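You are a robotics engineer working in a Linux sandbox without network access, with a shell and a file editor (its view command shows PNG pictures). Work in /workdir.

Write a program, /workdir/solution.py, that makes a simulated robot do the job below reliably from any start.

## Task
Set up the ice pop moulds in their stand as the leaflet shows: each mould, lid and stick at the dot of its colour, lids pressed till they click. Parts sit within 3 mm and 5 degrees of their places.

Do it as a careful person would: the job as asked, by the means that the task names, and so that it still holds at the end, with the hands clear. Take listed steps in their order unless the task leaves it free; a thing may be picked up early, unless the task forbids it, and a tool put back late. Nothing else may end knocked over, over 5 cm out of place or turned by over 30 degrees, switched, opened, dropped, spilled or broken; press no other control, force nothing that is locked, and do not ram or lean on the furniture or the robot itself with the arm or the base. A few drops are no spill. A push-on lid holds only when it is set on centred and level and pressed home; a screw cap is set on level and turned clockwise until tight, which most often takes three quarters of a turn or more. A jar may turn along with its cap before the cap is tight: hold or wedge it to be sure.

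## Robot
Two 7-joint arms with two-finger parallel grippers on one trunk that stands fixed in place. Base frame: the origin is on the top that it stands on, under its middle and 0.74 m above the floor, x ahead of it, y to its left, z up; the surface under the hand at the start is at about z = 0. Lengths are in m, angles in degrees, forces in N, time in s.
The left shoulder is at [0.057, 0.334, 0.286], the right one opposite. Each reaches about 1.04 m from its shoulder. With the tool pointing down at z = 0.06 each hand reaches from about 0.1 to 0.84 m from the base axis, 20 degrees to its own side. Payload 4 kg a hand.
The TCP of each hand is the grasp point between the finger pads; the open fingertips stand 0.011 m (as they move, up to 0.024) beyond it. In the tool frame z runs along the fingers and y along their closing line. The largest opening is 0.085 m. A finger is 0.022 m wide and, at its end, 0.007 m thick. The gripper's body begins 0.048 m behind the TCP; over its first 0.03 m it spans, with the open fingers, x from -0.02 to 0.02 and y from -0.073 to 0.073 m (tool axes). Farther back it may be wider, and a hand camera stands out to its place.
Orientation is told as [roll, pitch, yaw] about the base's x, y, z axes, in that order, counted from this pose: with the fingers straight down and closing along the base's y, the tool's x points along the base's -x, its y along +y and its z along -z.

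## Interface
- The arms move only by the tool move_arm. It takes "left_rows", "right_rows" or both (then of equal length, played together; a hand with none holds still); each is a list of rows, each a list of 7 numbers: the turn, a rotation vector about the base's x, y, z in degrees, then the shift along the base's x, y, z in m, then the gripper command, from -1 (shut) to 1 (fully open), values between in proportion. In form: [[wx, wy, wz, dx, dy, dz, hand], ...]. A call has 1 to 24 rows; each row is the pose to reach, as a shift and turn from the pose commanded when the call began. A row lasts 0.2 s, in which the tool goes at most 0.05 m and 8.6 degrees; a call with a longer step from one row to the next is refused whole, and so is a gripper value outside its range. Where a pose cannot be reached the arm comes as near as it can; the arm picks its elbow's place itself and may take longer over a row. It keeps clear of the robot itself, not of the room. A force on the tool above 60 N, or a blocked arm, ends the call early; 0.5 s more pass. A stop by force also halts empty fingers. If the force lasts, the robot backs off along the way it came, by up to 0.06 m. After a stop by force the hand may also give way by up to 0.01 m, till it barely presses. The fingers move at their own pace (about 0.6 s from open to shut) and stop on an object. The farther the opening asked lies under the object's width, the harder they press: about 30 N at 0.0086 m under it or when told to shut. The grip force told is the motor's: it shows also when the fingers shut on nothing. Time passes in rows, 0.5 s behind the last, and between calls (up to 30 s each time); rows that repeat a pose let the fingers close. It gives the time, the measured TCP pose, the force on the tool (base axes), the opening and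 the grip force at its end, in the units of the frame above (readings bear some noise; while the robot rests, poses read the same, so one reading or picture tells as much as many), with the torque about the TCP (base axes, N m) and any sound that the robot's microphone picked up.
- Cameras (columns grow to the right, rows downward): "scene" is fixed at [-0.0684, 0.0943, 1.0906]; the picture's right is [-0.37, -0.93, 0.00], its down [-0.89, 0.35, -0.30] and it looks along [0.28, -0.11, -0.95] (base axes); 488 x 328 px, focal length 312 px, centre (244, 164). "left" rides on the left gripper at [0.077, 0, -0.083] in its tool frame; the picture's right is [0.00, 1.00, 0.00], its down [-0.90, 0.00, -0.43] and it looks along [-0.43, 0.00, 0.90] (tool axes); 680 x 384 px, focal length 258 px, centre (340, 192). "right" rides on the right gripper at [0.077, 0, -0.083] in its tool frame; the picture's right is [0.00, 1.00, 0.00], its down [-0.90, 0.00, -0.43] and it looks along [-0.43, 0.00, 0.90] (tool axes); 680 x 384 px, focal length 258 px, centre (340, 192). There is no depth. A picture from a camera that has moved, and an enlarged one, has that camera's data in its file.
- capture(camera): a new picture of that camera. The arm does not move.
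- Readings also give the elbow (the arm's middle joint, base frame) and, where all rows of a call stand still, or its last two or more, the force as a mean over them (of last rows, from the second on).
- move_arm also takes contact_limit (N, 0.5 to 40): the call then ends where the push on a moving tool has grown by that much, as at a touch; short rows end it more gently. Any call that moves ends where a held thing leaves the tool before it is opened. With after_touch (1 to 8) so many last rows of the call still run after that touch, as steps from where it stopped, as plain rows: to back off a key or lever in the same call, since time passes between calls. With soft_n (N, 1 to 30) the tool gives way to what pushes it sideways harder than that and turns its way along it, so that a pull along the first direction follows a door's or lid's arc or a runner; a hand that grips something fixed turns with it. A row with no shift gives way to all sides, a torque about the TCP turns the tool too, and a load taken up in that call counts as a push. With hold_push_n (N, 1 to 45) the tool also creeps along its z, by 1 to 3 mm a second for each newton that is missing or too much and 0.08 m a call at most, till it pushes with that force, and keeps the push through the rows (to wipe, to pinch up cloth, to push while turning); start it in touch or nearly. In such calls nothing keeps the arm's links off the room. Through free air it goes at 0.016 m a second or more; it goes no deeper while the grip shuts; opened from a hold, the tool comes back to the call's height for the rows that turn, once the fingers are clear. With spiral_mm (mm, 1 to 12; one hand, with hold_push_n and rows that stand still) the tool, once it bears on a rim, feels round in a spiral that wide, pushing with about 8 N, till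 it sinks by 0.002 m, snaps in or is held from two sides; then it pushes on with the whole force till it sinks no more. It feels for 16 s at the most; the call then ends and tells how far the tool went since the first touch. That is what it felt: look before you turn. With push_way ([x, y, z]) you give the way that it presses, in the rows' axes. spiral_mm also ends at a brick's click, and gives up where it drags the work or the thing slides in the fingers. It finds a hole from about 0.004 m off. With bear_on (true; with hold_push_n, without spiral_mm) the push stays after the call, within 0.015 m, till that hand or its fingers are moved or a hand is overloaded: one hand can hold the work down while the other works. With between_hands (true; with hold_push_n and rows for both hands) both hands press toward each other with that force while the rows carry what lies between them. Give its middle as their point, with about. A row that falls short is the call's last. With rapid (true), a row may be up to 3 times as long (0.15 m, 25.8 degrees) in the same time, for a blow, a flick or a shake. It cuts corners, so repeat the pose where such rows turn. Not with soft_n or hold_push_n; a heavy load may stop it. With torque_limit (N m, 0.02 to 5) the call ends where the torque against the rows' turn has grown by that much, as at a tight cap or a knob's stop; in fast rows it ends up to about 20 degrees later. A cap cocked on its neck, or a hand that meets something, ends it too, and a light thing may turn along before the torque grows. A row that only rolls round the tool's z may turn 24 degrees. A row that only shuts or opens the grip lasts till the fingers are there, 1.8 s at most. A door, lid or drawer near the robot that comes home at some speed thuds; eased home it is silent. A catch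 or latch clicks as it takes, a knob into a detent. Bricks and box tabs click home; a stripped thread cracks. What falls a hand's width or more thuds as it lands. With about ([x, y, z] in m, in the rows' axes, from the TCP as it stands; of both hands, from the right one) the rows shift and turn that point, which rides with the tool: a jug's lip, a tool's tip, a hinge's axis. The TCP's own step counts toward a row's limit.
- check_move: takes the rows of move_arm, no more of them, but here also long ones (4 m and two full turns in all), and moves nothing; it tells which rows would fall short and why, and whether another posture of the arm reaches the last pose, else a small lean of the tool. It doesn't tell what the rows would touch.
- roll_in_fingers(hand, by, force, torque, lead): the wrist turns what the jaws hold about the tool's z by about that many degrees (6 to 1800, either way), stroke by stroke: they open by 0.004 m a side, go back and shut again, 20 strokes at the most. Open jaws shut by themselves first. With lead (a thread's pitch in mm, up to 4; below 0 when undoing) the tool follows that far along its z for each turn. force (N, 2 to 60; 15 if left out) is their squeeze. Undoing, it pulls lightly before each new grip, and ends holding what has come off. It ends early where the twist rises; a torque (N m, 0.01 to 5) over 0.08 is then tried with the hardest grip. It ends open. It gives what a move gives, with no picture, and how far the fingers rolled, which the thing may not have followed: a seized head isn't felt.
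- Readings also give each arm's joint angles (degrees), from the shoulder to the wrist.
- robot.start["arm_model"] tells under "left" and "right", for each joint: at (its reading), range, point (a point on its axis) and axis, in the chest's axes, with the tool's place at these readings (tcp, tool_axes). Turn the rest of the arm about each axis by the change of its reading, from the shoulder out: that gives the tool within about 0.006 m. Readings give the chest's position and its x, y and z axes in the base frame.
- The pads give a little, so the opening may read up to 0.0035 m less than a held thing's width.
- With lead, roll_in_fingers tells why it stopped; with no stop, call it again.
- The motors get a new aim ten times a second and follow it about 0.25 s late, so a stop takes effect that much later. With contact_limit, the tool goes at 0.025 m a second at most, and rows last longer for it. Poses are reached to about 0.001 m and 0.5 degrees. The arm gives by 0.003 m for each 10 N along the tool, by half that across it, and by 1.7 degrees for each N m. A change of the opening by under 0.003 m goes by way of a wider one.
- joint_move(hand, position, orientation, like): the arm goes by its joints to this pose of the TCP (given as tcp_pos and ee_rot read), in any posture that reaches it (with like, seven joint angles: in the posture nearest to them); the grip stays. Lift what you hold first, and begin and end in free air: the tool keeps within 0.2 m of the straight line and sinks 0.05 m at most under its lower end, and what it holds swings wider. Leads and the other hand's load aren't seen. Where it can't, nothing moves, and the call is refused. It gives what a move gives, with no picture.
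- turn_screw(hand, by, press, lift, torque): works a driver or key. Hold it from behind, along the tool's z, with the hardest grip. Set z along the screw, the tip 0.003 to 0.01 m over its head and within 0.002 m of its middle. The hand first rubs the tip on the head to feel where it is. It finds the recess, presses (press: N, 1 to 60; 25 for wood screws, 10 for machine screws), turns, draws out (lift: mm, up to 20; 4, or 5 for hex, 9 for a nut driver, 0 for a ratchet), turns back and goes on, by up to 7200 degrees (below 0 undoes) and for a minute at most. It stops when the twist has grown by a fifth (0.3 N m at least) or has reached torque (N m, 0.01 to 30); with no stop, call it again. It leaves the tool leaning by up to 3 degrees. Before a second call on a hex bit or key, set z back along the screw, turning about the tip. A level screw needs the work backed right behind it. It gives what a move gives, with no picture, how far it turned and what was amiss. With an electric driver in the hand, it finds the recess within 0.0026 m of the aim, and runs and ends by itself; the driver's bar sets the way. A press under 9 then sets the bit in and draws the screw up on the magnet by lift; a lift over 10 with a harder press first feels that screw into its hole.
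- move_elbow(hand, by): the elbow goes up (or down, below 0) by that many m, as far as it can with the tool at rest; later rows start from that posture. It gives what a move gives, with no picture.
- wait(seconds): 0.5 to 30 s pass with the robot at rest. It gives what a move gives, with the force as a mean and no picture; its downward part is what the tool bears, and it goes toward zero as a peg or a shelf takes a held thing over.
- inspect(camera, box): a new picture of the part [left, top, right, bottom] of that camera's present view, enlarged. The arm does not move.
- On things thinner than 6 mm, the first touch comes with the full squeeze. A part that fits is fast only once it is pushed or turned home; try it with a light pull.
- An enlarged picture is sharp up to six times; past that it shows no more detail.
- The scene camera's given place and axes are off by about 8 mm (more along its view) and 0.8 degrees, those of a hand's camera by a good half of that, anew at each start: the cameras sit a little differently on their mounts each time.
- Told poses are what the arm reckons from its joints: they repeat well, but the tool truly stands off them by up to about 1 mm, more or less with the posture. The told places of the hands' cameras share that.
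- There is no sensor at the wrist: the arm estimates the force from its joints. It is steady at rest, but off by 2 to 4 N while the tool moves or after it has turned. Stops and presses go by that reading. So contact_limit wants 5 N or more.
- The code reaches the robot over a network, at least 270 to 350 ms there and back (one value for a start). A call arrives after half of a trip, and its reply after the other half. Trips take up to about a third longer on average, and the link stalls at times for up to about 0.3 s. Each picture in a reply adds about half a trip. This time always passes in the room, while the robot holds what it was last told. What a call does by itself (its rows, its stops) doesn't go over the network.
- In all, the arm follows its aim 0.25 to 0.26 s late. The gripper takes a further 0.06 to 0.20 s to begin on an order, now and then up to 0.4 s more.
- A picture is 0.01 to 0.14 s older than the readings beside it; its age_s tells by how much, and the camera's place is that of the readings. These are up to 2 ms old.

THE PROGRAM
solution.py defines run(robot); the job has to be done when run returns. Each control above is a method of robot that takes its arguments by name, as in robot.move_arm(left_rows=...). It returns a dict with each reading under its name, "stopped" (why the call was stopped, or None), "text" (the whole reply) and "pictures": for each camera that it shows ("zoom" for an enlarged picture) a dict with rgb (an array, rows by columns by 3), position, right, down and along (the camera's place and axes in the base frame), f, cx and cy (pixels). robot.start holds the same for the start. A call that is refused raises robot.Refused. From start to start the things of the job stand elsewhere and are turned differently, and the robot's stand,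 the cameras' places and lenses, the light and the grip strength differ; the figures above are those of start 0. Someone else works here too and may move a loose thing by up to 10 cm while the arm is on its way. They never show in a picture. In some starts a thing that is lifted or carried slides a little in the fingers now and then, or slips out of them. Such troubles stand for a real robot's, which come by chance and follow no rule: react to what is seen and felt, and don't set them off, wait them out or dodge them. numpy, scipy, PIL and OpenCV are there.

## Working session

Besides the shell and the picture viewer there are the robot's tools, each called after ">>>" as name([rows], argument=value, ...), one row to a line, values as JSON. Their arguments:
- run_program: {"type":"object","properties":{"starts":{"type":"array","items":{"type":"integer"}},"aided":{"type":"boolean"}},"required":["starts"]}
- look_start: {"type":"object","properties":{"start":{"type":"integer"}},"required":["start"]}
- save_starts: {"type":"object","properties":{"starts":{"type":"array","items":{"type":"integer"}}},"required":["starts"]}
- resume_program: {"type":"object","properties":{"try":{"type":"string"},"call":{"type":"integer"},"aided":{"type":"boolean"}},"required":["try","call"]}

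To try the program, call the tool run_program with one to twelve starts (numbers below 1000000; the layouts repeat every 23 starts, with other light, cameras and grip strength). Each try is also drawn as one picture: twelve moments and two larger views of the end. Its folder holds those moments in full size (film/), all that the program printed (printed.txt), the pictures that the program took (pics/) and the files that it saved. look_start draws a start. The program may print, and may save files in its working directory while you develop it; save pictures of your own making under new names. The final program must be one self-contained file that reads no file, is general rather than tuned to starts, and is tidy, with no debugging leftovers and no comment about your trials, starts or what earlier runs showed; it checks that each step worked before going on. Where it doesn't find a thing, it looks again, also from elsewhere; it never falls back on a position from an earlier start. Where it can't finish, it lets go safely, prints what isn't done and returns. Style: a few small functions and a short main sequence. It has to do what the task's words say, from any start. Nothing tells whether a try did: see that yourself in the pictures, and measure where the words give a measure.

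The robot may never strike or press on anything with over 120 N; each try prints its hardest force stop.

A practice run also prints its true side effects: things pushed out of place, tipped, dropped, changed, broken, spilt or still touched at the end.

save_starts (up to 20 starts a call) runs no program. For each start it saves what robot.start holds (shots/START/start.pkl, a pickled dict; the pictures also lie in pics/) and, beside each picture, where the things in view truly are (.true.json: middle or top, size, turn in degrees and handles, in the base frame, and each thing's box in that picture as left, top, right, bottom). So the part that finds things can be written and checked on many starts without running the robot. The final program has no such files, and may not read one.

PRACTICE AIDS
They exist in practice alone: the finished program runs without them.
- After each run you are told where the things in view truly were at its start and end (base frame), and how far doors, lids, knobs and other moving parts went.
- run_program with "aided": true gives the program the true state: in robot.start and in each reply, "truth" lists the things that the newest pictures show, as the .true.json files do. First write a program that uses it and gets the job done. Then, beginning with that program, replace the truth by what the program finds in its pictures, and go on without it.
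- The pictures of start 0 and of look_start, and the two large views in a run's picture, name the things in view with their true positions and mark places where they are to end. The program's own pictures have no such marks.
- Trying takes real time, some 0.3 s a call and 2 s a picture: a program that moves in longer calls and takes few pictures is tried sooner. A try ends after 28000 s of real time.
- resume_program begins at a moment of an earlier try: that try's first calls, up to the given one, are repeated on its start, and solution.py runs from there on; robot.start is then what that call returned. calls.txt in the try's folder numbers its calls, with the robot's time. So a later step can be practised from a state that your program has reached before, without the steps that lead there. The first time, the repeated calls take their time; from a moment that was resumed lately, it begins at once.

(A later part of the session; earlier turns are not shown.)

>>> run_program(starts=[231,226,106,236,237,238,239,240,241,242,243,244], aided=false)

```text
start 231: the program ran to its end; ended at 851 s after 474 calls; force stops 0; side effects: none; picture: runs/025_start231/film.png
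truly, at the start (base frame, m): mould stand middle [0.275, -0.011, 0.043], turned -93.0 degrees; slotted plate middle [0.396, -0.028, 0.005], turned -96.0 degrees; red mould middle [0.407, 0.213, 0.042], turned -129.0 degrees; red stick middle [0.429, -0.383, 0.06], turned -104.0 degrees; orange mould middle [0.096, 0.131, 0.042], turned 31.0 degrees; orange stick middle [0.447, -0.312, 0.06], turned -104.0 degrees; yellow mould middle [0.276, 0.413, 0.042], turned 79.0 degrees; yellow stick middle [0.42, -0.416, 0.06], turned -104.0 degrees; green mould middle [0.147, 0.198, 0.042], turned 94.0 degrees; green stick middle [0.465, -0.24, 0.06], turned -104.0 degrees; blue mould middle [0.284, 0.291, 0.042], turned -124.0 degrees; blue stick middle [0.438, -0.347, 0.06], turned -104.0 degrees; purple mould middle [0.166, 0.342, 0.042], turned 72.0 degrees; purple stick middle [0.456, -0.276, 0.06], turned -104.0 degrees; red lid middle [0.153, -0.284, 0.011], turned -113.0 degrees; orange lid middle [0.286, -0.42, 0.011], turned 143.0 degrees
truly, at the end (base frame, m): mould stand middle [0.275, -0.011, 0.043], turned -93.0 degrees; slotted plate middle [0.279, -0.011, 0.079], turned -93.0 degrees; red mould middle [0.285, 0.104, 0.053], turned 87.0 degrees; orange mould middle [0.282, 0.058, 0.053], turned 87.0 degrees; orange stick middle [0.283, 0.058, 0.092], turned -93.0 degrees; yellow mould middle [0.279, 0.013, 0.053], turned -93.0 degrees; yellow stick middle [0.28, 0.013, 0.092], turned -93.0 degrees; green mould middle [0.277, -0.033, 0.053], turned -94.0 degrees; green stick middle [0.278, -0.033, 0.092], turned -94.0 degrees; blue mould middle [0.275, -0.079, 0.053], turned -94.0 degrees; blue stick middle [0.275, -0.079, 0.092], turned -94.0 degrees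; purple mould middle [0.272, -0.126, 0.053], turned 87.0 degrees; purple stick middle [0.273, -0.126, 0.092], turned -93.0 degrees; red lid middle [0.285, 0.104, 0.1], turned -94.0 degrees; orange lid middle [0.282, 0.058, 0.1], turned -93.0 degrees; yellow lid middle [0.279, 0.013, 0.1], turned -93.0 degrees
All parts are in place.
t 850 real 1242 cpu 60 calls 474

start 226: the program ran to its end; ended at 922 s after 514 calls; force stops 0; side effects: none; picture: runs/025_start226/film.png
truly, at the start (base frame, m): mould stand middle [0.215, 0.172, 0.043], turned -82.0 degrees; slotted plate middle [0.361, 0.176, 0.005], turned -86.0 degrees; red mould middle [0.301, 0.403, 0.042], turned 156.0 degrees; red stick middle [0.435, -0.219, 0.06], turned -84.0 degrees; orange mould middle [0.228, 0.442, 0.042], turned 44.0 degrees; orange stick middle [0.427, -0.145, 0.06], turned -84.0 degrees; yellow mould middle [0.414, 0.557, 0.042], turned -168.0 degrees; yellow stick middle [0.439, -0.253, 0.06], turned -84.0 degrees; green mould middle [0.268, 0.551, 0.042], turned 120.0 degrees; green stick middle [0.418, -0.072, 0.06], turned -84.0 degrees; blue mould middle [0.332, 0.488, 0.042], turned 8.0 degrees; blue stick middle [0.431, -0.182, 0.06], turned -84.0 degrees; purple mould middle [0.169, 0.627, 0.042], turned 97.0 degrees; purple stick middle [0.422, -0.108, 0.06], turned -84.0 degrees; red lid middle [0.109, -0.086, 0.011], turned -6.0 degrees; orange lid middle [0.309, -0.242, 0.011], turned -137.0 degrees
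truly, at the end (base frame, m): mould stand middle [0.215, 0.172, 0.043], turned -82.0 degrees; slotted plate middle [0.218, 0.172, 0.079], turned -82.0 degrees; red mould middle [0.203, 0.285, 0.053], turned 98.0 degrees; red stick middle [0.203, 0.285, 0.092], turned -83.0 degrees; orange mould middle [0.209, 0.239, 0.053], turned -82.0 degrees; orange stick middle [0.209, 0.239, 0.092], turned -83.0 degrees; yellow mould middle [0.215, 0.195, 0.053], turned 98.0 degrees; yellow stick middle [0.215, 0.195, 0.092], turned 98.0 degrees; green mould middle [0.221, 0.149, 0.053], turned -82.0 degrees; green stick middle [0.22, 0.149, 0.092], turned -82.0 degrees; blue mould middle [0.227, 0.104, 0.053], turned -82.0 degrees; blue stick middle [0.226, 0.104, 0.092], turned -82.0 degrees; purple mould middle [0.235, 0.057, 0.053], turned -82.0 degrees; purple stick middle [0.234, 0.057, 0.092], turned -82.0 degrees; red lid middle [0.203, 0.285, 0.1], turned -83.0 degrees; orange lid middle [0.209, 0.239, 0.1], turned -82.0 degrees
yellow mould: it is not between the fingers
All parts are in place.
t 922 real 1339 cpu 71 calls 514

start 106: the program ran to its end; ended at 1643 s after 776 calls; force stops 0; side effects: none; picture: runs/025_start106/film.png
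truly, at the start (base frame, m): mould stand middle [0.284, -0.02, 0.043], turned -86.0 degrees; slotted plate middle [0.404, -0.046, 0.005], turned -89.0 degrees; red mould middle [0.373, 0.195, 0.042], turned -80.0 degrees; red stick middle [0.436, -0.424, 0.06], turned -98.0 degrees; orange mould middle [0.112, 0.126, 0.042], turned 116.0 degrees; orange stick middle [0.446, -0.35, 0.06], turned -98.0 degrees; yellow mould middle [0.348, 0.36, 0.042], turned -63.0 degrees; yellow stick middle [0.431, -0.458, 0.06], turned -98.0 degrees; green mould middle [0.231, 0.214, 0.042], turned -22.0 degrees; green stick middle [0.456, -0.277, 0.06], turned -98.0 degrees; blue mould middle [0.292, 0.274, 0.042], turned 166.0 degrees; blue stick middle [0.441, -0.387, 0.06], turned -98.0 degrees; purple mould middle [0.14, 0.268, 0.042], turned -172.0 degrees; purple stick middle [0.451, -0.314, 0.06], turned -98.0 degrees; red lid middle [0.16, -0.212, 0.011], turned 166.0 degrees; orange lid middle [0.186, -0.448, 0.011], turned 147.0 degrees
truly, at the end (base frame, m): mould stand middle [0.284, -0.02, 0.043], turned -87.0 degrees; slotted plate middle [0.288, -0.019, 0.079], turned -87.0 degrees; red mould middle [0.281, 0.096, 0.053], turned -87.0 degrees; red stick middle [0.313, 0.08, 0.011], turned 4.0 degrees; orange mould middle [0.284, 0.05, 0.053], turned 93.0 degrees; orange stick middle [0.284, 0.05, 0.092], turned -88.0 degrees; yellow mould middle [0.286, 0.003, 0.053], turned -88.0 degrees; yellow stick middle [0.286, 0.004, 0.092], turned -88.0 degrees; green mould middle [0.288, -0.043, 0.053], turned -87.0 degrees; green stick middle [0.288, -0.043, 0.092], turned -87.0 degrees; blue mould middle [0.291, -0.088, 0.053], turned 93.0 degrees; blue stick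 middle [0.292, -0.087, 0.092], turned -87.0 degrees; purple mould middle [0.294, -0.133, 0.053], turned -87.0 degrees; purple stick middle [0.294, -0.133, 0.092], turned -87.0 degrees; red lid middle [0.281, 0.096, 0.1], turned 93.0 degrees; orange lid middle [0.284, 0.05, 0.1], turned 93.0 degrees
plate: it is not between the fingers
plate: it is not between the fingers
purple mould: it is not between the fingers
red stick: it is not between the fingers
red stick: it is not to be seen
red stick: it is not to be seen
Not in place: red stick
t 1643 real 2270 cpu 261 calls 776

start 236: the program ran to its end; ended at 803 s after 459 calls; force stops 0; side effects: none; picture: runs/025_start236/film.png
truly, at the start (base frame, m): mould stand middle [0.28, -0.122, 0.043], turned -89.0 degrees; slotted plate middle [0.38, -0.128, 0.005], turned -89.0 degrees; red mould middle [0.409, 0.162, 0.042], turned 69.0 degrees; red stick middle [0.426, -0.491, 0.06], turned -88.0 degrees; orange mould middle [0.186, 0.041, 0.042], turned 179.0 degrees; orange stick middle [0.424, -0.417, 0.06], turned -88.0 degrees; yellow mould middle [0.362, 0.26, 0.042], turned 110.0 degrees; yellow stick middle [0.427, -0.525, 0.06], turned -88.0 degrees; green mould middle [0.247, 0.137, 0.042], turned 169.0 degrees; green stick middle [0.423, -0.343, 0.06], turned -88.0 degrees; blue mould middle [0.412, 0.08, 0.042], turned -77.0 degrees; blue stick middle [0.425, -0.454, 0.06], turned -88.0 degrees; purple stick middle [0.423, -0.38, 0.06], turned -88.0 degrees; red lid middle [0.207, -0.387, 0.011], turned 26.0 degrees; orange lid middle [0.238, -0.49, 0.011], turned 154.0 degrees; yellow lid middle [0.104, -0.195, 0.011], turned 94.0 degrees
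truly, at the end (base frame, m): mould stand middle [0.28, -0.122, 0.043], turned -89.0 degrees; slotted plate middle [0.284, -0.121, 0.079], turned -89.0 degrees; red mould middle [0.283, -0.007, 0.053], turned 90.0 degrees; orange mould middle [0.284, -0.053, 0.053], turned 91.0 degrees; yellow mould middle [0.284, -0.098, 0.053], turned 91.0 degrees; green mould middle [0.284, -0.145, 0.053], turned 91.0 degrees; blue mould middle [0.285, -0.19, 0.053], turned -89.0 degrees; blue stick middle [0.286, -0.19, 0.092], turned -89.0 degrees; purple mould middle [0.285, -0.236, 0.053], turned 91.0 degrees; purple stick middle [0.285, -0.236, 0.092], turned -89.0 degrees; red lid middle [0.283, -0.007, 0.1], turned 90.0 degrees; orange lid middle [0.284, -0.053, 0.1], turned -89.0 degrees; yellow lid middle [0.284, -0.098, 0.1], turned -89.0 degrees; blue lid middle [0.285, -0.19, 0.1], turned -89.0 degrees; purple lid middle [0.285, -0.236, 0.1], turned -89.0 degrees
All parts are in place.
t 802 real 1224 cpu 46 calls 459

start 237: the program ran to its end; ended at 823 s after 457 calls; force stops 0; side effects: none; picture: runs/025_start237/film.png
truly, at the start (base frame, m): mould stand middle [0.272, -0.205, 0.043], turned -93.0 degrees; slotted plate middle [0.395, -0.147, 0.005], turned -91.0 degrees; red mould middle [0.3, 0.009, 0.042], turned 15.0 degrees; red stick middle [0.522, -0.514, 0.06], turned -62.0 degrees; orange mould middle [0.082, -0.076, 0.042], turned -141.0 degrees; orange stick middle [0.487, -0.449, 0.06], turned -62.0 degrees; yellow mould middle [0.273, 0.206, 0.042], turned -18.0 degrees; yellow stick middle [0.539, -0.544, 0.06], turned -62.0 degrees; green mould middle [0.228, 0.127, 0.042], turned -36.0 degrees; green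 stick middle [0.452, -0.384, 0.06], turned -62.0 degrees; blue mould middle [0.303, 0.093, 0.042], turned 174.0 degrees; blue stick middle [0.505, -0.481, 0.06], turned -62.0 degrees; purple mould middle [0.158, 0.062, 0.042], turned -82.0 degrees; purple stick middle [0.469, -0.416, 0.06], turned -62.0 degrees; red lid middle [0.244, -0.473, 0.011], turned -95.0 degrees; orange lid middle [0.275, -0.567, 0.011], turned 23.0 degrees
truly, at the end (base frame, m): mould stand middle [0.272, -0.205, 0.043], turned -93.0 degrees; slotted plate middle [0.275, -0.206, 0.079], turned -93.0 degrees; red mould middle [0.281, -0.091, 0.053], turned 87.0 degrees; red stick middle [0.282, -0.091, 0.092], turned -93.0 degrees; orange mould middle [0.28, -0.137, 0.053], turned -93.0 degrees; orange stick middle [0.28, -0.137, 0.092], turned -93.0 degrees; yellow mould middle [0.277, -0.183, 0.053], turned -92.0 degrees; yellow stick middle [0.278, -0.183, 0.092], turned -92.0 degrees; green mould middle [0.274, -0.23, 0.053], turned -93.0 degrees; green stick middle [0.275, -0.23, 0.092], turned -93.0 degrees; blue mould middle [0.272, -0.274, 0.053], turned 87.0 degrees; blue stick middle [0.273, -0.274, 0.092], turned -93.0 degrees; purple mould middle [0.27, -0.321, 0.053], turned -93.0 degrees; purple stick middle [0.27, -0.321, 0.092], turned -93.0 degrees; red lid middle [0.281, -0.091, 0.1], turned -93.0 degrees; orange lid middle [0.28, -0.137, 0.1], turned 87.0 degrees
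All parts are in place.
t 823 real 1210 cpu 54 calls 457

start 238: the program ran to its end; ended at 1065 s after 544 calls; force stops 0; side effects: none; picture: runs/025_start238/film.png
truly, at the start (base frame, m): mould stand middle [0.259, -0.129, 0.043], turned -80.0 degrees; slotted plate middle [0.399, -0.108, 0.005], turned -84.0 degrees; red mould middle [0.391, 0.105, 0.042], turned 111.0 degrees; red stick middle [0.435, -0.499, 0.06], turned -91.0 degrees; orange mould middle [0.117, 0.014, 0.042], turned -11.0 degrees; orange stick middle [0.436, -0.425, 0.06], turned -91.0 degrees; yellow mould middle [0.215, 0.307, 0.042], turned 171.0 degrees; yellow stick middle [0.434, -0.533, 0.06], turned -91.0 degrees; green stick middle [0.436, -0.351, 0.06], turned -91.0 degrees; blue mould middle [0.303, 0.182, 0.042], turned -69.0 degrees; blue stick middle [0.435, -0.462, 0.06], turned -91.0 degrees; purple mould middle [0.212, 0.214, 0.042], turned -166.0 degrees; purple stick middle [0.436, -0.388, 0.06], turned -91.0 degrees; red lid middle [0.218, -0.394, 0.011], turned -62.0 degrees; orange lid middle [0.336, -0.505, 0.011], turned -163.0 degrees; yellow lid middle [0.14, -0.259, 0.011], turned -132.0 degrees
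truly, at the end (base frame, m): mould stand middle [0.259, -0.129, 0.043], turned -80.0 degrees; slotted plate middle [0.262, -0.128, 0.079], turned -80.0 degrees; orange mould middle [0.25, -0.059, 0.053], turned -80.0 degrees; yellow mould middle [0.258, -0.105, 0.053], turned -80.0 degrees; green mould middle [0.266, -0.15, 0.053], turned -80.0 degrees; blue mould middle [0.274, -0.196, 0.053], turned 100.0 degrees; blue stick middle [0.273, -0.196, 0.092], turned -80.0 degrees; purple mould middle [0.282, -0.241, 0.053], turned -80.0 degrees; purple stick middle [0.282, -0.241, 0.092], turned -80.0 degrees; blue lid middle [0.274, -0.196, 0.1], turned -80.0 degrees; purple lid middle [0.282, -0.241, 0.1], turned 100.0 degrees
yellow lid: there is no clear way for the right hand
green lid: it is not where it was
All parts are in place.
t 1065 real 1528 cpu 76 calls 544

start 239: the program ran to its end; ended at 1110 s after 600 calls; force stops 0; side effects: none; picture: runs/025_start239/film.png
truly, at the start (base frame, m): mould stand middle [0.261, -0.08, 0.043], turned -90.0 degrees; slotted plate middle [0.402, -0.083, 0.005], turned -91.0 degrees; red mould middle [0.263, 0.157, 0.042], turned 141.0 degrees; red stick middle [0.446, -0.448, 0.06], turned -84.0 degrees; orange mould middle [0.12, 0.053, 0.042], turned -39.0 degrees; orange stick middle [0.437, -0.375, 0.06], turned -84.0 degrees; yellow mould middle [0.276, 0.356, 0.042], turned -113.0 degrees; yellow stick middle [0.449, -0.482, 0.06], turned -84.0 degrees; green mould middle [0.146, 0.182, 0.042], turned 49.0 degrees; green stick middle [0.429, -0.301, 0.06], turned -84.0 degrees; blue mould middle [0.387, 0.276, 0.042], turned -115.0 degrees; blue stick middle [0.442,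 -0.412, 0.06], turned -84.0 degrees; purple stick middle [0.433, -0.338, 0.06], turned -84.0 degrees; red lid middle [0.236, -0.379, 0.011], turned 42.0 degrees; orange lid middle [0.261, -0.302, 0.011], turned -55.0 degrees; yellow lid middle [0.025, -0.204, 0.011], turned 67.0 degrees
truly, at the end (base frame, m): mould stand middle [0.261, -0.08, 0.043], turned -90.0 degrees; slotted plate middle [0.265, -0.079, 0.079], turned -90.0 degrees; red mould middle [0.265, 0.035, 0.053], turned 89.0 degrees; orange mould middle [0.264, -0.011, 0.053], turned -90.0 degrees; yellow mould middle [0.264, -0.056, 0.053], turned 90.0 degrees; green mould middle [0.265, -0.103, 0.053], turned 90.0 degrees; blue mould middle [0.265, -0.149, 0.053], turned -91.0 degrees; blue stick middle [0.266, -0.148, 0.092], turned -91.0 degrees; purple mould middle [0.265, -0.194, 0.053], turned -90.0 degrees; purple stick middle [0.265, -0.194, 0.092], turned -90.0 degrees; red lid middle [0.265, 0.035, 0.1], turned 89.0 degrees; orange lid middle [0.264, -0.011, 0.1], turned -90.0 degrees; yellow lid middle [0.264, -0.056, 0.1], turned -90.0 degrees; green lid middle [0.265, -0.103, 0.1], turned 90.0 degrees; blue lid middle [0.265, -0.149, 0.1], turned 89.0 degrees; purple lid middle [0.265, -0.194, 0.1], turned -90.0 degrees
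blue mould: it is not between the fingers
blue mould: it is not between the fingers
green lid: it is not where it was
All parts are in place.
t 1109 real 1541 cpu 85 calls 600

start 240: the program ran to its end; ended at 841 s after 452 calls; force stops 0; side effects: none; picture: runs/025_start240/film.png
truly, at the start (base frame, m): mould stand middle [0.149, -0.087, 0.043], turned 74.0 degrees; slotted plate middle [0.348, -0.127, 0.005], turned -102.0 degrees; red mould middle [0.38, 0.077, 0.042], turned -74.0 degrees; red stick middle [0.443, -0.492, 0.06], turned -104.0 degrees; orange mould middle [0.303, 0.076, 0.042], turned -92.0 degrees; orange stick middle [0.461, -0.42, 0.06], turned -104.0 degrees; yellow mould middle [0.318, 0.259, 0.042], turned -140.0 degrees; yellow stick middle [0.434, -0.525, 0.06], turned -104.0 degrees; green mould middle [0.112, 0.189, 0.042], turned -9.0 degrees; green stick middle [0.479, -0.349, 0.06], turned -104.0 degrees; blue mould middle [0.259, 0.151, 0.042], turned -62.0 degrees; blue stick middle [0.452, -0.456, 0.06], turned -104.0 degrees; purple mould middle [0.197, 0.277, 0.042], turned -129.0 degrees; purple stick middle [0.47, -0.385, 0.06], turned -104.0 degrees; red lid middle [0.181, -0.407, 0.011], turned -165.0 degrees; orange lid middle [0.416, -0.589, 0.011], turned 73.0 degrees
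truly, at the end (base frame, m): mould stand middle [0.149, -0.087, 0.043], turned 74.0 degrees; slotted plate middle [0.146, -0.086, 0.079], turned -106.0 degrees; yellow mould middle [0.14, -0.108, 0.053], turned 74.0 degrees; green mould middle [0.152, -0.065, 0.053], turned 74.0 degrees; blue mould middle [0.165, -0.02, 0.053], turned -105.0 degrees; blue stick middle [0.165, -0.019, 0.092], turned -104.0 degrees; purple mould middle [0.177, 0.024, 0.053], turned -106.0 degrees; purple stick middle [0.177, 0.024, 0.092], turned -106.0 degrees; red lid middle [0.116, -0.196, 0.1], turned -105.0 degrees; orange lid middle [0.128, -0.152, 0.1], turned -106.0 degrees; yellow lid middle [0.14, -0.108, 0.1], turned 75.0 degrees; green lid middle [0.152, -0.065, 0.1], turned -106.0 degrees; blue lid middle [0.165, -0.02, 0.1], turned 76.0 degrees; purple lid middle [0.177, 0.024, 0.1], turned 74.0 degrees
All parts are in place.
t 841 real 1259 cpu 54 calls 452

start 241: the program ran to its end; ended at 995 s after 530 calls; force stops 0; side effects: none; picture: runs/025_start241/film.png
truly, at the start (base frame, m): mould stand middle [0.266, -0.081, 0.043], turned -98.0 degrees; slotted plate middle [0.401, -0.082, 0.005], turned -90.0 degrees; red mould middle [0.353, 0.131, 0.042], turned 98.0 degrees; red stick middle [0.424, -0.426, 0.06], turned -89.0 degrees; orange mould middle [0.145, 0.027, 0.042], turned 90.0 degrees; orange stick middle [0.422, -0.352, 0.06], turned -89.0 degrees; yellow mould middle [0.382, 0.315, 0.042], turned -57.0 degrees; yellow stick middle [0.425, -0.46, 0.06], turned -89.0 degrees; green mould middle [0.231, 0.22, 0.042], turned 68.0 degrees; green stick middle [0.42, -0.278, 0.06], turned -89.0 degrees; blue mould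 middle [0.359, 0.23, 0.042], turned -80.0 degrees; blue stick middle [0.423, -0.389, 0.06], turned -89.0 degrees; purple stick middle [0.421, -0.315, 0.06], turned -89.0 degrees; red lid middle [0.243, -0.459, 0.011], turned -22.0 degrees; orange lid middle [0.23, -0.546, 0.011], turned -52.0 degrees; yellow lid middle [0.135, -0.24, 0.011], turned 135.0 degrees
truly, at the end (base frame, m): mould stand middle [0.266, -0.081, 0.043], turned -98.0 degrees; slotted plate middle [0.27, -0.081, 0.079], turned -98.0 degrees; red mould middle [0.287, 0.033, 0.053], turned 82.0 degrees; red stick middle [0.287, 0.033, 0.092], turned 84.0 degrees; orange mould middle [0.281, -0.012, 0.053], turned 82.0 degrees; orange stick middle [0.282, -0.012, 0.092], turned -98.0 degrees; yellow mould middle [0.274, -0.058, 0.053], turned -98.0 degrees; yellow stick middle [0.274, -0.058, 0.092], turned -98.0 degrees; green mould middle [0.267, -0.104, 0.053], turned 82.0 degrees; green stick middle [0.267, -0.103, 0.092], turned -99.0 degrees; blue mould middle [0.261, -0.149, 0.053], turned -99.0 degrees; blue stick middle [0.261, -0.149, 0.092], turned -99.0 degrees; purple mould middle [0.254, -0.195, 0.053], turned -98.0 degrees; purple stick middle [0.254, -0.195, 0.092], turned -98.0 degrees; red lid middle [0.287, 0.033, 0.1], turned 82.0 degrees; orange lid middle [0.281, -0.012, 0.1], turned -98.0 degrees
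red lid: it is not where it was
red stick: it is not between the fingers
All parts are in place.
t 995 real 1445 cpu 70 calls 530

start 242: the program ran to its end; ended at 804 s after 466 calls; force stops 0; side effects: none; picture: runs/025_start242/film.png
truly, at the start (base frame, m): mould stand middle [0.208, -0.03, 0.043], turned 103.0 degrees; slotted plate middle [0.359, -0.022, 0.005], turned 85.0 degrees; red mould middle [0.336, 0.226, 0.042], turned 70.0 degrees; red stick middle [0.507, -0.348, 0.06], turned -89.0 degrees; orange mould middle [0.147, 0.194, 0.042], turned -53.0 degrees; orange stick middle [0.506, -0.274, 0.06], turned -89.0 degrees; yellow mould middle [0.301, 0.294, 0.042], turned 7.0 degrees; yellow stick middle [0.507, -0.383, 0.06], turned -89.0 degrees; green stick middle [0.505, -0.2, 0.06], turned -89.0 degrees; blue mould middle [0.399, 0.208, 0.042], turned -6.0 degrees; blue stick middle [0.506, -0.311, 0.06], turned -89.0 degrees; purple mould middle [0.238, 0.417, 0.042], turned -52.0 degrees; purple stick middle [0.505, -0.237, 0.06], turned -89.0 degrees; red lid middle [0.245, -0.343, 0.011], turned 90.0 degrees; orange lid middle [0.378, -0.387, 0.011], turned -163.0 degrees; yellow lid middle [0.169, -0.274, 0.011], turned 144.0 degrees
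truly, at the end (base frame, m): mould stand middle [0.208, -0.03, 0.043], turned 103.0 degrees; slotted plate middle [0.204, -0.031, 0.079], turned 103.0 degrees; red mould middle [0.23, -0.143, 0.053], turned 103.0 degrees; orange mould middle [0.219, -0.098, 0.053], turned 103.0 degrees; yellow mould middle [0.208, -0.053, 0.053], turned 103.0 degrees; green mould middle [0.199, -0.009, 0.053], turned -77.0 degrees; blue mould middle [0.188, 0.035, 0.053], turned -77.0 degrees; blue stick middle [0.187, 0.035, 0.092], turned -76.0 degrees; purple mould middle [0.177, 0.08, 0.053], turned -77.0 degrees; purple stick middle [0.177, 0.08, 0.092], turned -77.0 degrees; red lid middle [0.23, -0.143, 0.1], turned 103.0 degrees; orange lid middle [0.219, -0.098, 0.1], turned -77.0 degrees; yellow lid middle [0.208, -0.053, 0.1], turned 103.0 degrees; green lid middle [0.199, -0.009, 0.1], turned -77.0 degrees; blue lid middle [0.188, 0.035, 0.1], turned 103.0 degrees; purple lid middle [0.177, 0.08, 0.1], turned -77.0 degrees
All parts are in place.
t 804 real 1190 cpu 54 calls 466

start 243: the program ran to its end; ended at 827 s after 455 calls; force stops 0; side effects: none; picture: runs/025_start243/film.png
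truly, at the start (base frame, m): mould stand middle [0.237, 0.065, 0.043], turned -92.0 degrees; slotted plate middle [0.389, 0.088, 0.005], turned -96.0 degrees; red mould middle [0.354, 0.307, 0.042], turned 50.0 degrees; red stick middle [0.426, -0.323, 0.06], turned -95.0 degrees; orange mould middle [0.204, 0.28, 0.042], turned -108.0 degrees; orange stick middle [0.432, -0.249, 0.06], turned -95.0 degrees; yellow mould middle [0.291, 0.506, 0.042], turned -9.0 degrees; yellow stick middle [0.424, -0.357, 0.06], turned -95.0 degrees; green mould middle [0.172, 0.4, 0.042], turned -98.0 degrees; green stick middle [0.438, -0.176, 0.06], turned -95.0 degrees; blue mould middle [0.382, 0.415, 0.042], turned 68.0 degrees; blue stick middle [0.429, -0.286, 0.06], turned -95.0 degrees; purple mould middle [0.229, 0.465, 0.042], turned -96.0 degrees; purple stick middle [0.435, -0.212, 0.06], turned -95.0 degrees; red lid middle [0.238, -0.219, 0.011], turned 91.0 degrees; orange lid middle [0.266, -0.287, 0.011], turned 123.0 degrees
truly, at the end (base frame, m): mould stand middle [0.237, 0.065, 0.043], turned -92.0 degrees; slotted plate middle [0.241, 0.065, 0.079], turned -92.0 degrees; red mould middle [0.245, 0.179, 0.053], turned -92.0 degrees; red stick middle [0.245, 0.179, 0.092], turned -92.0 degrees; orange mould middle [0.243, 0.134, 0.053], turned -92.0 degrees; orange stick middle [0.244, 0.134, 0.092], turned -91.0 degrees; yellow mould middle [0.243, 0.088, 0.053], turned -92.0 degrees; yellow stick middle [0.243, 0.088, 0.092], turned -91.0 degrees; green mould middle [0.241, 0.041, 0.053], turned 88.0 degrees; green stick middle [0.242, 0.042, 0.092], turned -92.0 degrees; blue mould middle [0.24, -0.005, 0.053], turned -92.0 degrees; blue stick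 middle [0.24, -0.005, 0.092], turned -92.0 degrees; purple mould middle [0.239, -0.05, 0.053], turned 88.0 degrees; purple stick middle [0.239, -0.05, 0.092], turned -92.0 degrees; red lid middle [0.245, 0.179, 0.1], turned 88.0 degrees; orange lid middle [0.243, 0.134, 0.1], turned -91.0 degrees
All parts are in place.
t 826 real 1238 cpu 59 calls 455

start 244: the program ran to its end; ended at 1013 s after 530 calls; force stops 0; side effects: none; picture: runs/025_start244/film.png
truly, at the start (base frame, m): mould stand middle [0.284, -0.02, 0.043], turned -86.0 degrees; slotted plate middle [0.404, -0.046, 0.005], turned -89.0 degrees; red mould middle [0.373, 0.195, 0.042], turned -80.0 degrees; red stick middle [0.436, -0.424, 0.06], turned -98.0 degrees; orange mould middle [0.112, 0.126, 0.042], turned 116.0 degrees; orange stick middle [0.446, -0.35, 0.06], turned -98.0 degrees; yellow mould middle [0.348, 0.36, 0.042], turned -63.0 degrees; yellow stick middle [0.431, -0.458, 0.06], turned -98.0 degrees; green mould middle [0.231, 0.214, 0.042], turned -22.0 degrees; green stick middle [0.456, -0.277, 0.06], turned -98.0 degrees; blue mould middle [0.292, 0.274, 0.042], turned 166.0 degrees; blue stick middle [0.441, -0.387, 0.06], turned -98.0 degrees; purple mould middle [0.14, 0.268, 0.042], turned -172.0 degrees; purple stick middle [0.451, -0.314, 0.06], turned -98.0 degrees; red lid middle [0.16, -0.212, 0.011], turned 166.0 degrees; orange lid middle [0.186, -0.448, 0.011], turned 147.0 degrees
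truly, at the end (base frame, m): mould stand middle [0.284, -0.02, 0.043], turned -86.0 degrees; slotted plate middle [0.288, -0.019, 0.079], turned -86.0 degrees; red mould middle [0.281, 0.096, 0.053], turned -86.0 degrees; orange mould middle [0.283, 0.05, 0.053], turned 93.0 degrees; orange stick middle [0.283, 0.05, 0.092], turned -87.0 degrees; yellow mould middle [0.287, 0.005, 0.053], turned -86.0 degrees; yellow stick middle [0.287, 0.005, 0.092], turned -86.0 degrees; green mould middle [0.289, -0.041, 0.053], turned -86.0 degrees; green stick middle [0.289, -0.041, 0.092], turned -86.0 degrees; blue mould middle [0.293, -0.087, 0.053], turned 94.0 degrees; blue stick middle [0.294, -0.086, 0.092], turned -86.0 degrees; purple mould middle [0.296, -0.133, 0.053], turned -86.0 degrees; purple stick middle [0.296, -0.133, 0.092], turned -86.0 degrees; red lid middle [0.281, 0.096, 0.1], turned 94.0 degrees; orange lid middle [0.283, 0.05, 0.1], turned 93.0 degrees; yellow lid middle [0.287, 0.005, 0.1], turned -87.0 degrees
plate: it slipped out of the fingers
yellow lid: it is not where it was
All parts are in place.
t 1013 real 1492 cpu 72 calls 530
```

```bash
cd /workdir/dev; python3 nv.py 025_start106 440 780 'choose|examine|any_pose|stray|PRINT|stopped|review|thud' | cut -c1-230 | grep -A22 "red stick" | head -50; sed -n '/^class Thing/,$p' ../src/e_search.py
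```

```text
[449 t849] choose ==== red stick right w6 o20 lean0 cost0.5 at [435.2, -423.5, 5.0] r[0.0, 0.0, -97.4]
[460 t870]     right None stopped (right hand): the held thing left the tool; the commanded pose is now the measured one ['heard: thud'] [0.2801, 0.0954, 0.2595] F [2.7, 0.5, -0.4] w 0.0
[460 t870] PRINT red stick: it is not between the fingers
[474 t910] review v4 missing ['red stick']
[474 t910] stray_paint red stick [[0.34, 0.08, 0.011]]
[489 t941] examine red stick guess [340.0, 80.0, -44.0] r[0.0, 0.0, 0.0] -> None
[489 t941] examine    TRUE None got None
[501 t979] review v8 missing ['red stick']
[501 t979] stray_paint red stick [[0.335, 0.08, 0.011]]
[514 t1011] examine red stick guess [335.0, 80.0, -44.0] r[0.0, 0.0, 0.0] -> None
[514 t1011] examine    TRUE None got None
[528 t1046] review v12 missing ['red stick']
[528 t1046] stray_paint red stick [[0.335, 0.08, 0.011]]
[543 t1089] examine red stick guess [335.0, 80.0, -44.0] r[0.0, 0.0, 0.0] -> None
[543 t1089] examine    TRUE None got None
[555 t1116] review v16 missing ['red stick']
[555 t1116] stray_paint red stick [[0.335, 0.08, 0.011]]
[568 t1163] examine red stick guess [335.0, 80.0, -44.0] r[0.0, 0.0, 0.0] -> None
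[568 t1163] examine    TRUE None got None
[568 t1163] PRINT red stick: it is not to be seen
[568 t1163] choose ==== orange stick right w6 o20 lean0 cost0.4 at [445.3, -350.0, 5.0] r[0.0, 0.0, -97.6]
[591 t1205] choose ==== yellow stick right w6 o20 lean0 cost0.1 at [430.2, -456.7, 5.0] r[0.0, 0.0, -97.3]
[610 t1239] choose ==== green stick right w6 o20 lean0 cost0.1 at [455.2, -277.0, 5.0] r[0.0, 0.0, -97.7]
[629 t1269] choose ==== blue stick right w6 o20 lean0 cost0.1 at [440.3, -386.4, 5.0] r[0.0, 0.0, -97.3]
[649 t1302] choose ==== purple stick right w6 o20 lean0 cost0.1 at [450.6, -313.3, 5.0] r[0.0, 0.0, -98.1]
[680 t1369] review v4 missing ['red stick']
[680 t1369] stray_paint red stick [[0.34, 0.08, 0.011]]
[695 t1403] examine red stick guess [340.0, 80.0, -44.0] r[0.0, 0.0, 0.0] -> None
[695 t1403] examine    TRUE None got None
[707 t1441] review v8 missing ['red stick']
[707 t1441] stray_paint red stick [[0.34, 0.08, 0.011]]
[720 t1476] examine red stick guess [340.0, 80.0, -44.0] r[0.0, 0.0, 0.0] -> None
[720 t1476] examine    TRUE None got None
[734 t1510] review v12 missing ['red stick']
[734 t1510] stray_paint red stick [[0.34, 0.08, 0.011]]
[749 t1560] examine red stick guess [340.0, 80.0, -44.0] r[0.0, 0.0, 0.0] -> None
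[749 t1560] examine    TRUE None got None
[761 t1587] review v16 missing ['red stick']
[761 t1587] stray_paint red stick [[0.335, 0.08, 0.011]]
[774 t1635] examine red stick guess [335.0, 80.0, -44.0] r[0.0, 0.0, 0.0] -> None
[774 t1635] examine    TRUE None got None
[774 t1635] PRINT red stick: it is not to be seen
[776 t1643] PRINT Not in place: red stick
class Thing:
    """A thing in the room; `paints` are the labels of its pixels, `bulk` is the room that it takes up.

    `pose` is None while it is not found.
    """

    def __init__(self, name, shape, paints, bulk=None):
        self.name, self.shape, self.paints, self.bulk = name, shape, paints, bulk or shape
        self.pose = None

    def paint_seen(self, pose, views, screens):
        """The share of its inside that shows its paint at this pose, and the number of points in sight."""
        labels = np.concatenate([view.labels_at(apply(pose, self.shape.core), screens) for view in views])
        hits = np.isin(labels, self.paints)
        return hits.sum() / max(np.where(hits | (labels >= WOOD), 1, 0.4).sum(), 1), len(labels)


def paint_shares(views, masks, xs, ys, z, doubt=0.7):
    """For each point of a level grid, the share of the views that show a paint in line with it."""
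    step, total = xs[1] - xs[0], 0
    for view, mask in zip(views, masks):
        plane = inv(view.camera)[:3] @ np.array([[0, step, xs[0]], [step, 0, ys[0]], [0, 0, z], [0, 0, 1]])
        lens = np.array([[view.f, 0, view.centre[0]], [0, view.f, view.centre[1]], [0, 0, 1]])
        total = total + cv2.warpPerspective(mask, lens @ plane, (len(ys), len(xs)),
                                            flags=cv2.INTER_LINEAR | cv2.WARP_INVERSE_MAP)
    return total[..., 0] / (total[..., 1] + doubt)


def paint_masks(paints, views, screens):
    """For each view, where it shows the paints, and how much each pixel has to say on that."""
    masks = []
    for view in views:
        seen, hit = ~view.silhouette(view.screens + screens), np.isin(view.labels, paints)
        masks.append(np.float32(np.dstack([hit & seen, np.where(hit | (view.labels >= WOOD), 1, 0.4) * seen])))
    return masks


def stencils(shape, levels, step, yaws):
    """Level slices of a shape at each yaw, weighing +1 in all inside it and -1 in all around it."""
    reach = int(np.linalg.norm(shape.points[:, :2], axis=1).max() / step) + 4
    offsets = step * np.arange(-reach, reach + 1)
    points = np.stack(np.meshgrid(offsets, offsets, levels, indexing="ij"), -1)
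    distance = shape.distance(points) / step
    inside, around = np.clip(0.6 - distance, 0, 1), (distance > 1) & (distance < 3.5)
    weights = np.float32(inside / inside.sum() - around / around.sum())
    return np.array([cv2.warpAffine(weights, cv2.getRotationMatrix2D((reach, reach), yaw, 1), weights.shape[:2])
                     for yaw in yaws])


def likely_poses(thing, views, screens, outline):
    """The few poses, best first, at which a thing that stands on the table would account for its paint."""
    masks = paint_masks(thing.paints, views, screens)
    step = max(4 * MM, thing.shape.radius / 24)
    xs, ys = np.arange(*SEARCH_AREA[:2], step), np.arange(*SEARCH_AREA[2:], step)
    yaws = np.linspace(0, 360, 2 * int(2.4 * thing.shape.radius / step), endpoint=False)
    off_table = overhang(outline, np.stack(np.meshgrid(xs, ys, indexing="ij"), -1)) > 0.03 - 0.35 * thing.shape.radius
    height = 2 * thing.shape.half[2]
    levels = np.r_[height * np.linspace(0.07, 0.93, 5), height + 3 * step]
    shares = np.float32([paint_shares(views, masks, xs, ys, z) for z in levels])
    kernels = stencils(thing.shape, levels, step, yaws).transpose(0, 3, 1, 2)
    promise = sum(cv2.filter2D(s, -1, k, borderType=cv2.BORDER_CONSTANT) for s, k in zip(shares, kernels.mean(0)))
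    i, j = np.unravel_index(np.argsort(off_table - promise, axis=None)[:2000], promise.shape)
    padded = np.pad(shares, [(0, 0)] + [(kernels.shape[-1] // 2,) * 2] * 2)
    patches = np.lib.stride_tricks.sliding_window_view(padded, kernels.shape[1:])[0, i, j]
    scores = np.tensordot(patches, kernels, ([1, 2, 3], [1, 2, 3]))
    least, poses = max(0.7 * scores.max(), 0.12), []
    while len(poses) < 3 and scores.max() > least:
        n, k = np.unravel_index(scores.argmax(), scores.shape)
        poses.append(shift(xs[i[n]], ys[j[n]]) @ turn("z", yaws[k]))
        scores[np.hypot(i - i[n], j - j[n]) < 7] = -1
    return poses


def stray_paint(thing, views, screens, outline):
    """The few places, best first, at which the views agree on a thing's paint outside the `screens`."""
    masks = paint_masks(thing.paints, views, screens)
    xs, ys, zs = np.arange(*SEARCH_AREA[:2], 0.005), np.arange(*SEARCH_AREA[2:], 0.005), np.arange(0.004, 0.16, 0.007)
    grid = np.stack(np.meshgrid(xs, ys, zs, indexing="ij"), -1)
    shares = np.dstack([paint_shares(views, masks, xs, ys, z, 2.0) for z in zs])
    scores = gaussian_filter(shares ** 4, thing.shape.radius / 0.02, mode="constant")
    scores *= (overhang(outline, grid[:, :, :1]) < 0.03)
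    least, places = max(0.1 * scores.max(), 1e-4), []
    while len(places) < 3 and scores.max() > least:
        places.append(grid[np.unravel_index(scores.argmax(), scores.shape)])
        scores[np.linalg.norm(grid - places[-1], axis=-1) < 1.5 * thing.shape.radius] = 0
    return places


def tangent_planes(view, paints, screens, centre, radius):
    """Planes through the camera that enclose the patch of paint near `centre`, as rows (normal, offset)."""
    mask = np.uint8(paint_masks(paints, [view], screens)[0][..., 0])
    _, patches, stats, middles = cv2.connectedComponentsWithStats(cv2.morphologyEx(mask, cv2.MORPH_OPEN, None))
    eye = view.camera[:3, 3]
    near = np.linalg.norm(middles - view.project(centre), axis=1) < radius * view.f / np.linalg.norm(centre - eye)
    areas = np.r_[0, (stats[:, cv2.CC_STAT_AREA] * near)[1:]]
    if areas.max() < 100:
        return np.zeros((0, 4))
    pixels = np.argwhere((areas > 0.1 * areas.max())[patches])[:, ::-1] - view.centre
    directions = ring(0, 2000, 2000, 1000)[:, :2]
    normals = unit(np.c_[directions, -(pixels @ directions.T).max(0) / view.f]) @ view.camera[:3, :3].T
    return np.c_[normals, normals @ eye]


def enclosed_poses(shape, planes):
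    """A few unlike poses, best first, at which a shape touches the planes; where it is hidden it may pass them."""
    corners, normals = shape.points[ConvexHull(shape.points).vertices], planes[:, :3]

    def placed(turns):
        reach = np.max([turns.apply(corner) @ normals.T for corner in corners], axis=0)
        gaps, weights = planes[:, 3] - reach, np.ones_like(reach)
        for scale in (8 * MM, 3 * MM, 1.5 * MM):
            weighted = normals.T * weights[:, None]
            places = np.linalg.solve(weighted @ normals, weighted @ gaps[..., None])[..., 0]
            misses = gaps - places @ normals.T
            weights = np.where(misses > 0, 1.0, 0.5) / (1 + (misses / scale) ** 2)
        return places, (np.where(misses > 0, 1.0, 0.5) * np.log1p((misses / scale) ** 2)).sum(1)

    random = np.random.default_rng(0)
    turns = Rotation.from_quat(random.normal(size=(6000, 4)))
    errors = placed(turns)[1]
    for _ in range(8):
        best = turns[errors.argmin()]
        apart = np.minimum(*((turns.inv() * best * Rotation.from_euler("z", a)).magnitude() for a in (0, np.pi)))
        errors[apart < 35 * DEG] = np.inf
        for spread in (8, 4, 2, 1):
            trials = best * Rotation.from_rotvec(random.normal(0, spread * DEG, (150, 3)))
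            places, misfits = placed(trials)
            best = trials[misfits.argmin()]
        yield nudge(np.r_[places[misfits.argmin()], best.as_rotvec()])


def settle(shape, pose, views, reach, angle, screens=(), slack=1):
    """Fits a thing that lies on something level; it may be `reach` (mm) and `angle` off in that plane."""
    spread = [reach, reach, 0.7 * slack, 0.3 * slack, 0.3 * slack, angle]
    return fit(shape, pose, views, spread, [reach, reach, 0, 0, 0, angle], screens, levelled(pose, pose[2, 3]))


def best_match(thing, guesses, views, screens, angle=14.0):
    """The upright guess that the views bear out best, as fitted; None if they bear out none."""
    reach = max(7.0, thing.shape.radius / MM / 12)
    angle = min(angle, 1.2 * reach * MM / np.linalg.norm(thing.shape.half[:2]) / DEG)
    best, best_merit = None, 0.0
    for guess in guesses:
        if thing.paint_seen(guess, views, screens)[0] > 0.2:
            pose, share = settle(thing.shape, guess, views, reach, angle, screens)
            paint, count = thing.paint_seen(pose, views, screens)
            if share > 0.4 and paint > 0.33 and count > 60 and share * paint > best_merit:
                best, best_merit = levelled(pose, guess[2, 3]), share * paint
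    return best


def any_pose(thing, guess, views, screens, namesakes):
    """The pose of a thing that is near `guess` and may lie any way, from close views; None if it isn't there."""
    centre, radius = apply(guess, thing.shape.middle), thing.shape.radius + 0.02
    planes = [tangent_planes(view, thing.paints, namesakes, centre, radius) for view in views]
    guesses = list(enclosed_poses(thing.shape, np.vstack(planes))) if sum(len(p) > 0 for p in planes) > 1 else []
    best, best_merit = None, 0.0
    for pose in [guess, *guesses]:
        for search in ([3, 3, 3, 0, 0, 0], None):
            pose, share = fit(thing.shape, pose, views, [3, 3, 3, 6, 6, 6], search, screens,
                              pose @ shift(*thing.shape.middle))
        paint = thing.paint_seen(pose, views, screens)[0]
        if share > 0.6 and paint > 0.4 and thing.shape.lowest(pose) > -4 * MM and share * paint > best_merit:
            best, best_merit = pose, share * paint
    return best


def read_dots(stand_pose, views, screens):
    """For each colour the number of the slot that has its dot; None if the dots don't show clearly."""
    spots = np.vstack([ring(0, 7, 7, 3.5)[::3], [[0, 0, 0]]])
    votes = np.array([np.bincount(np.concatenate([v.labels_at(apply(stand_pose, dot + spots), screens)
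                                                  for v in views]), minlength=OTHER + 1)[:6] for dot in DOTS]).T
    colours, slots = linear_sum_assignment(-votes)
    return slots if (votes[colours, slots] > 0.6 * votes.sum(0)[slots] + 2).sum() >= 5 else None


def table_outline(views):
    """The sides of the table top as seen, as rows (a, b, c) with a x + b y + c below zero on it."""
    xs, ys = np.arange(-0.2, 1.1, 0.01), np.arange(-1.0, 1.0, 0.01)
    top = np.uint8(paint_shares(views, paint_masks([TABLE], views, COLUMNS), xs, ys, 0) > 0.45)
    i, j = np.nonzero(cv2.erode(top, np.ones((3, 3), np.uint8)))
    return ConvexHull(np.vstack([np.c_[xs[i], ys[j]], [[-0.1, 0.42], [-0.1, -0.42]]])).equations


def overhang(outline, points):
    """How far the points lie beyond the table's sides."""
    return (points[..., :2] @ outline[:, :2].T + outline[:, 2]).max(-1)


def colour_balance(views):
    """The gains that give the table top, which fills most of these views, its usual colour."""
    grid = np.stack(np.meshgrid(np.arange(0.1, 0.5, 0.01), np.arange(-0.45, 0.45, 0.01), 0), -1).reshape(-1, 3)
    colours = np.vstack([v.sample(v.smooth, v.project(grid)[:, None])[v.shows(grid), 0] for v in views])
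    usual = np.median(colours, axis=0)
    for _ in range(3):
        tint = np.linalg.norm(unit(colours) - unit(usual), axis=1)
        usual = np.median(colours[tint <= np.median(tint)], axis=0)
    return TABLE_RGB / usual
```

```bash
cd /workdir; ls; ls dev; ls src 2>/dev/null; ls dev/src 2>/dev/null
```

```text
__pycache__
dev
pics
runs
shots
solution.py
src
start0
a.png
b.png
ba.py
base0.py
build.sh
c1.py
cal.py
cal0.pkl
cal2.py
cal3.py
cal4.py
cal5.py
cols.pkl
drop.py
dry.py
e1.py
e2.py
e3.py
e4.py
ev.py
f1.py
f2.py
f3.py
f4.py
f5.py
fall.py
forces.py
k1.py
layouts.png
leaf.json
logw.py
m0a.png
m0b.png
m1a.png
m1b.png
m2a.png
m2b.png
mkresume.py
mont.py
move.py
nv.py
o1.py
o2.py
o3.py
o4.py
o5.py
o6.py
om.py
ov.py
p1.py
p2.py
p3.py
p4.py
p5.py
parts_param.py
pd.py
plan_test.py
r1.py
r2.py
r3.py
r4.py
r5.py
r6.py
r7.py
replay.py
snap.py
src_v1
src_v2
src_v3
src_v4
src_v5
st.py
state.py
sub.py
t1.py
t15.py
t2.py
t3.py
t4.py
t5.py
t6.py
tools.py
truth.py
view.py
x1.py
x2.py
x3.py
x4.py
x5.py
x6.py
x7.py
a_geometry.py
b_parts.py
c_fit.py
d_kin.py
e_search.py
f_hand.py
g_plan.py
h_scene.py
i_work.py
```

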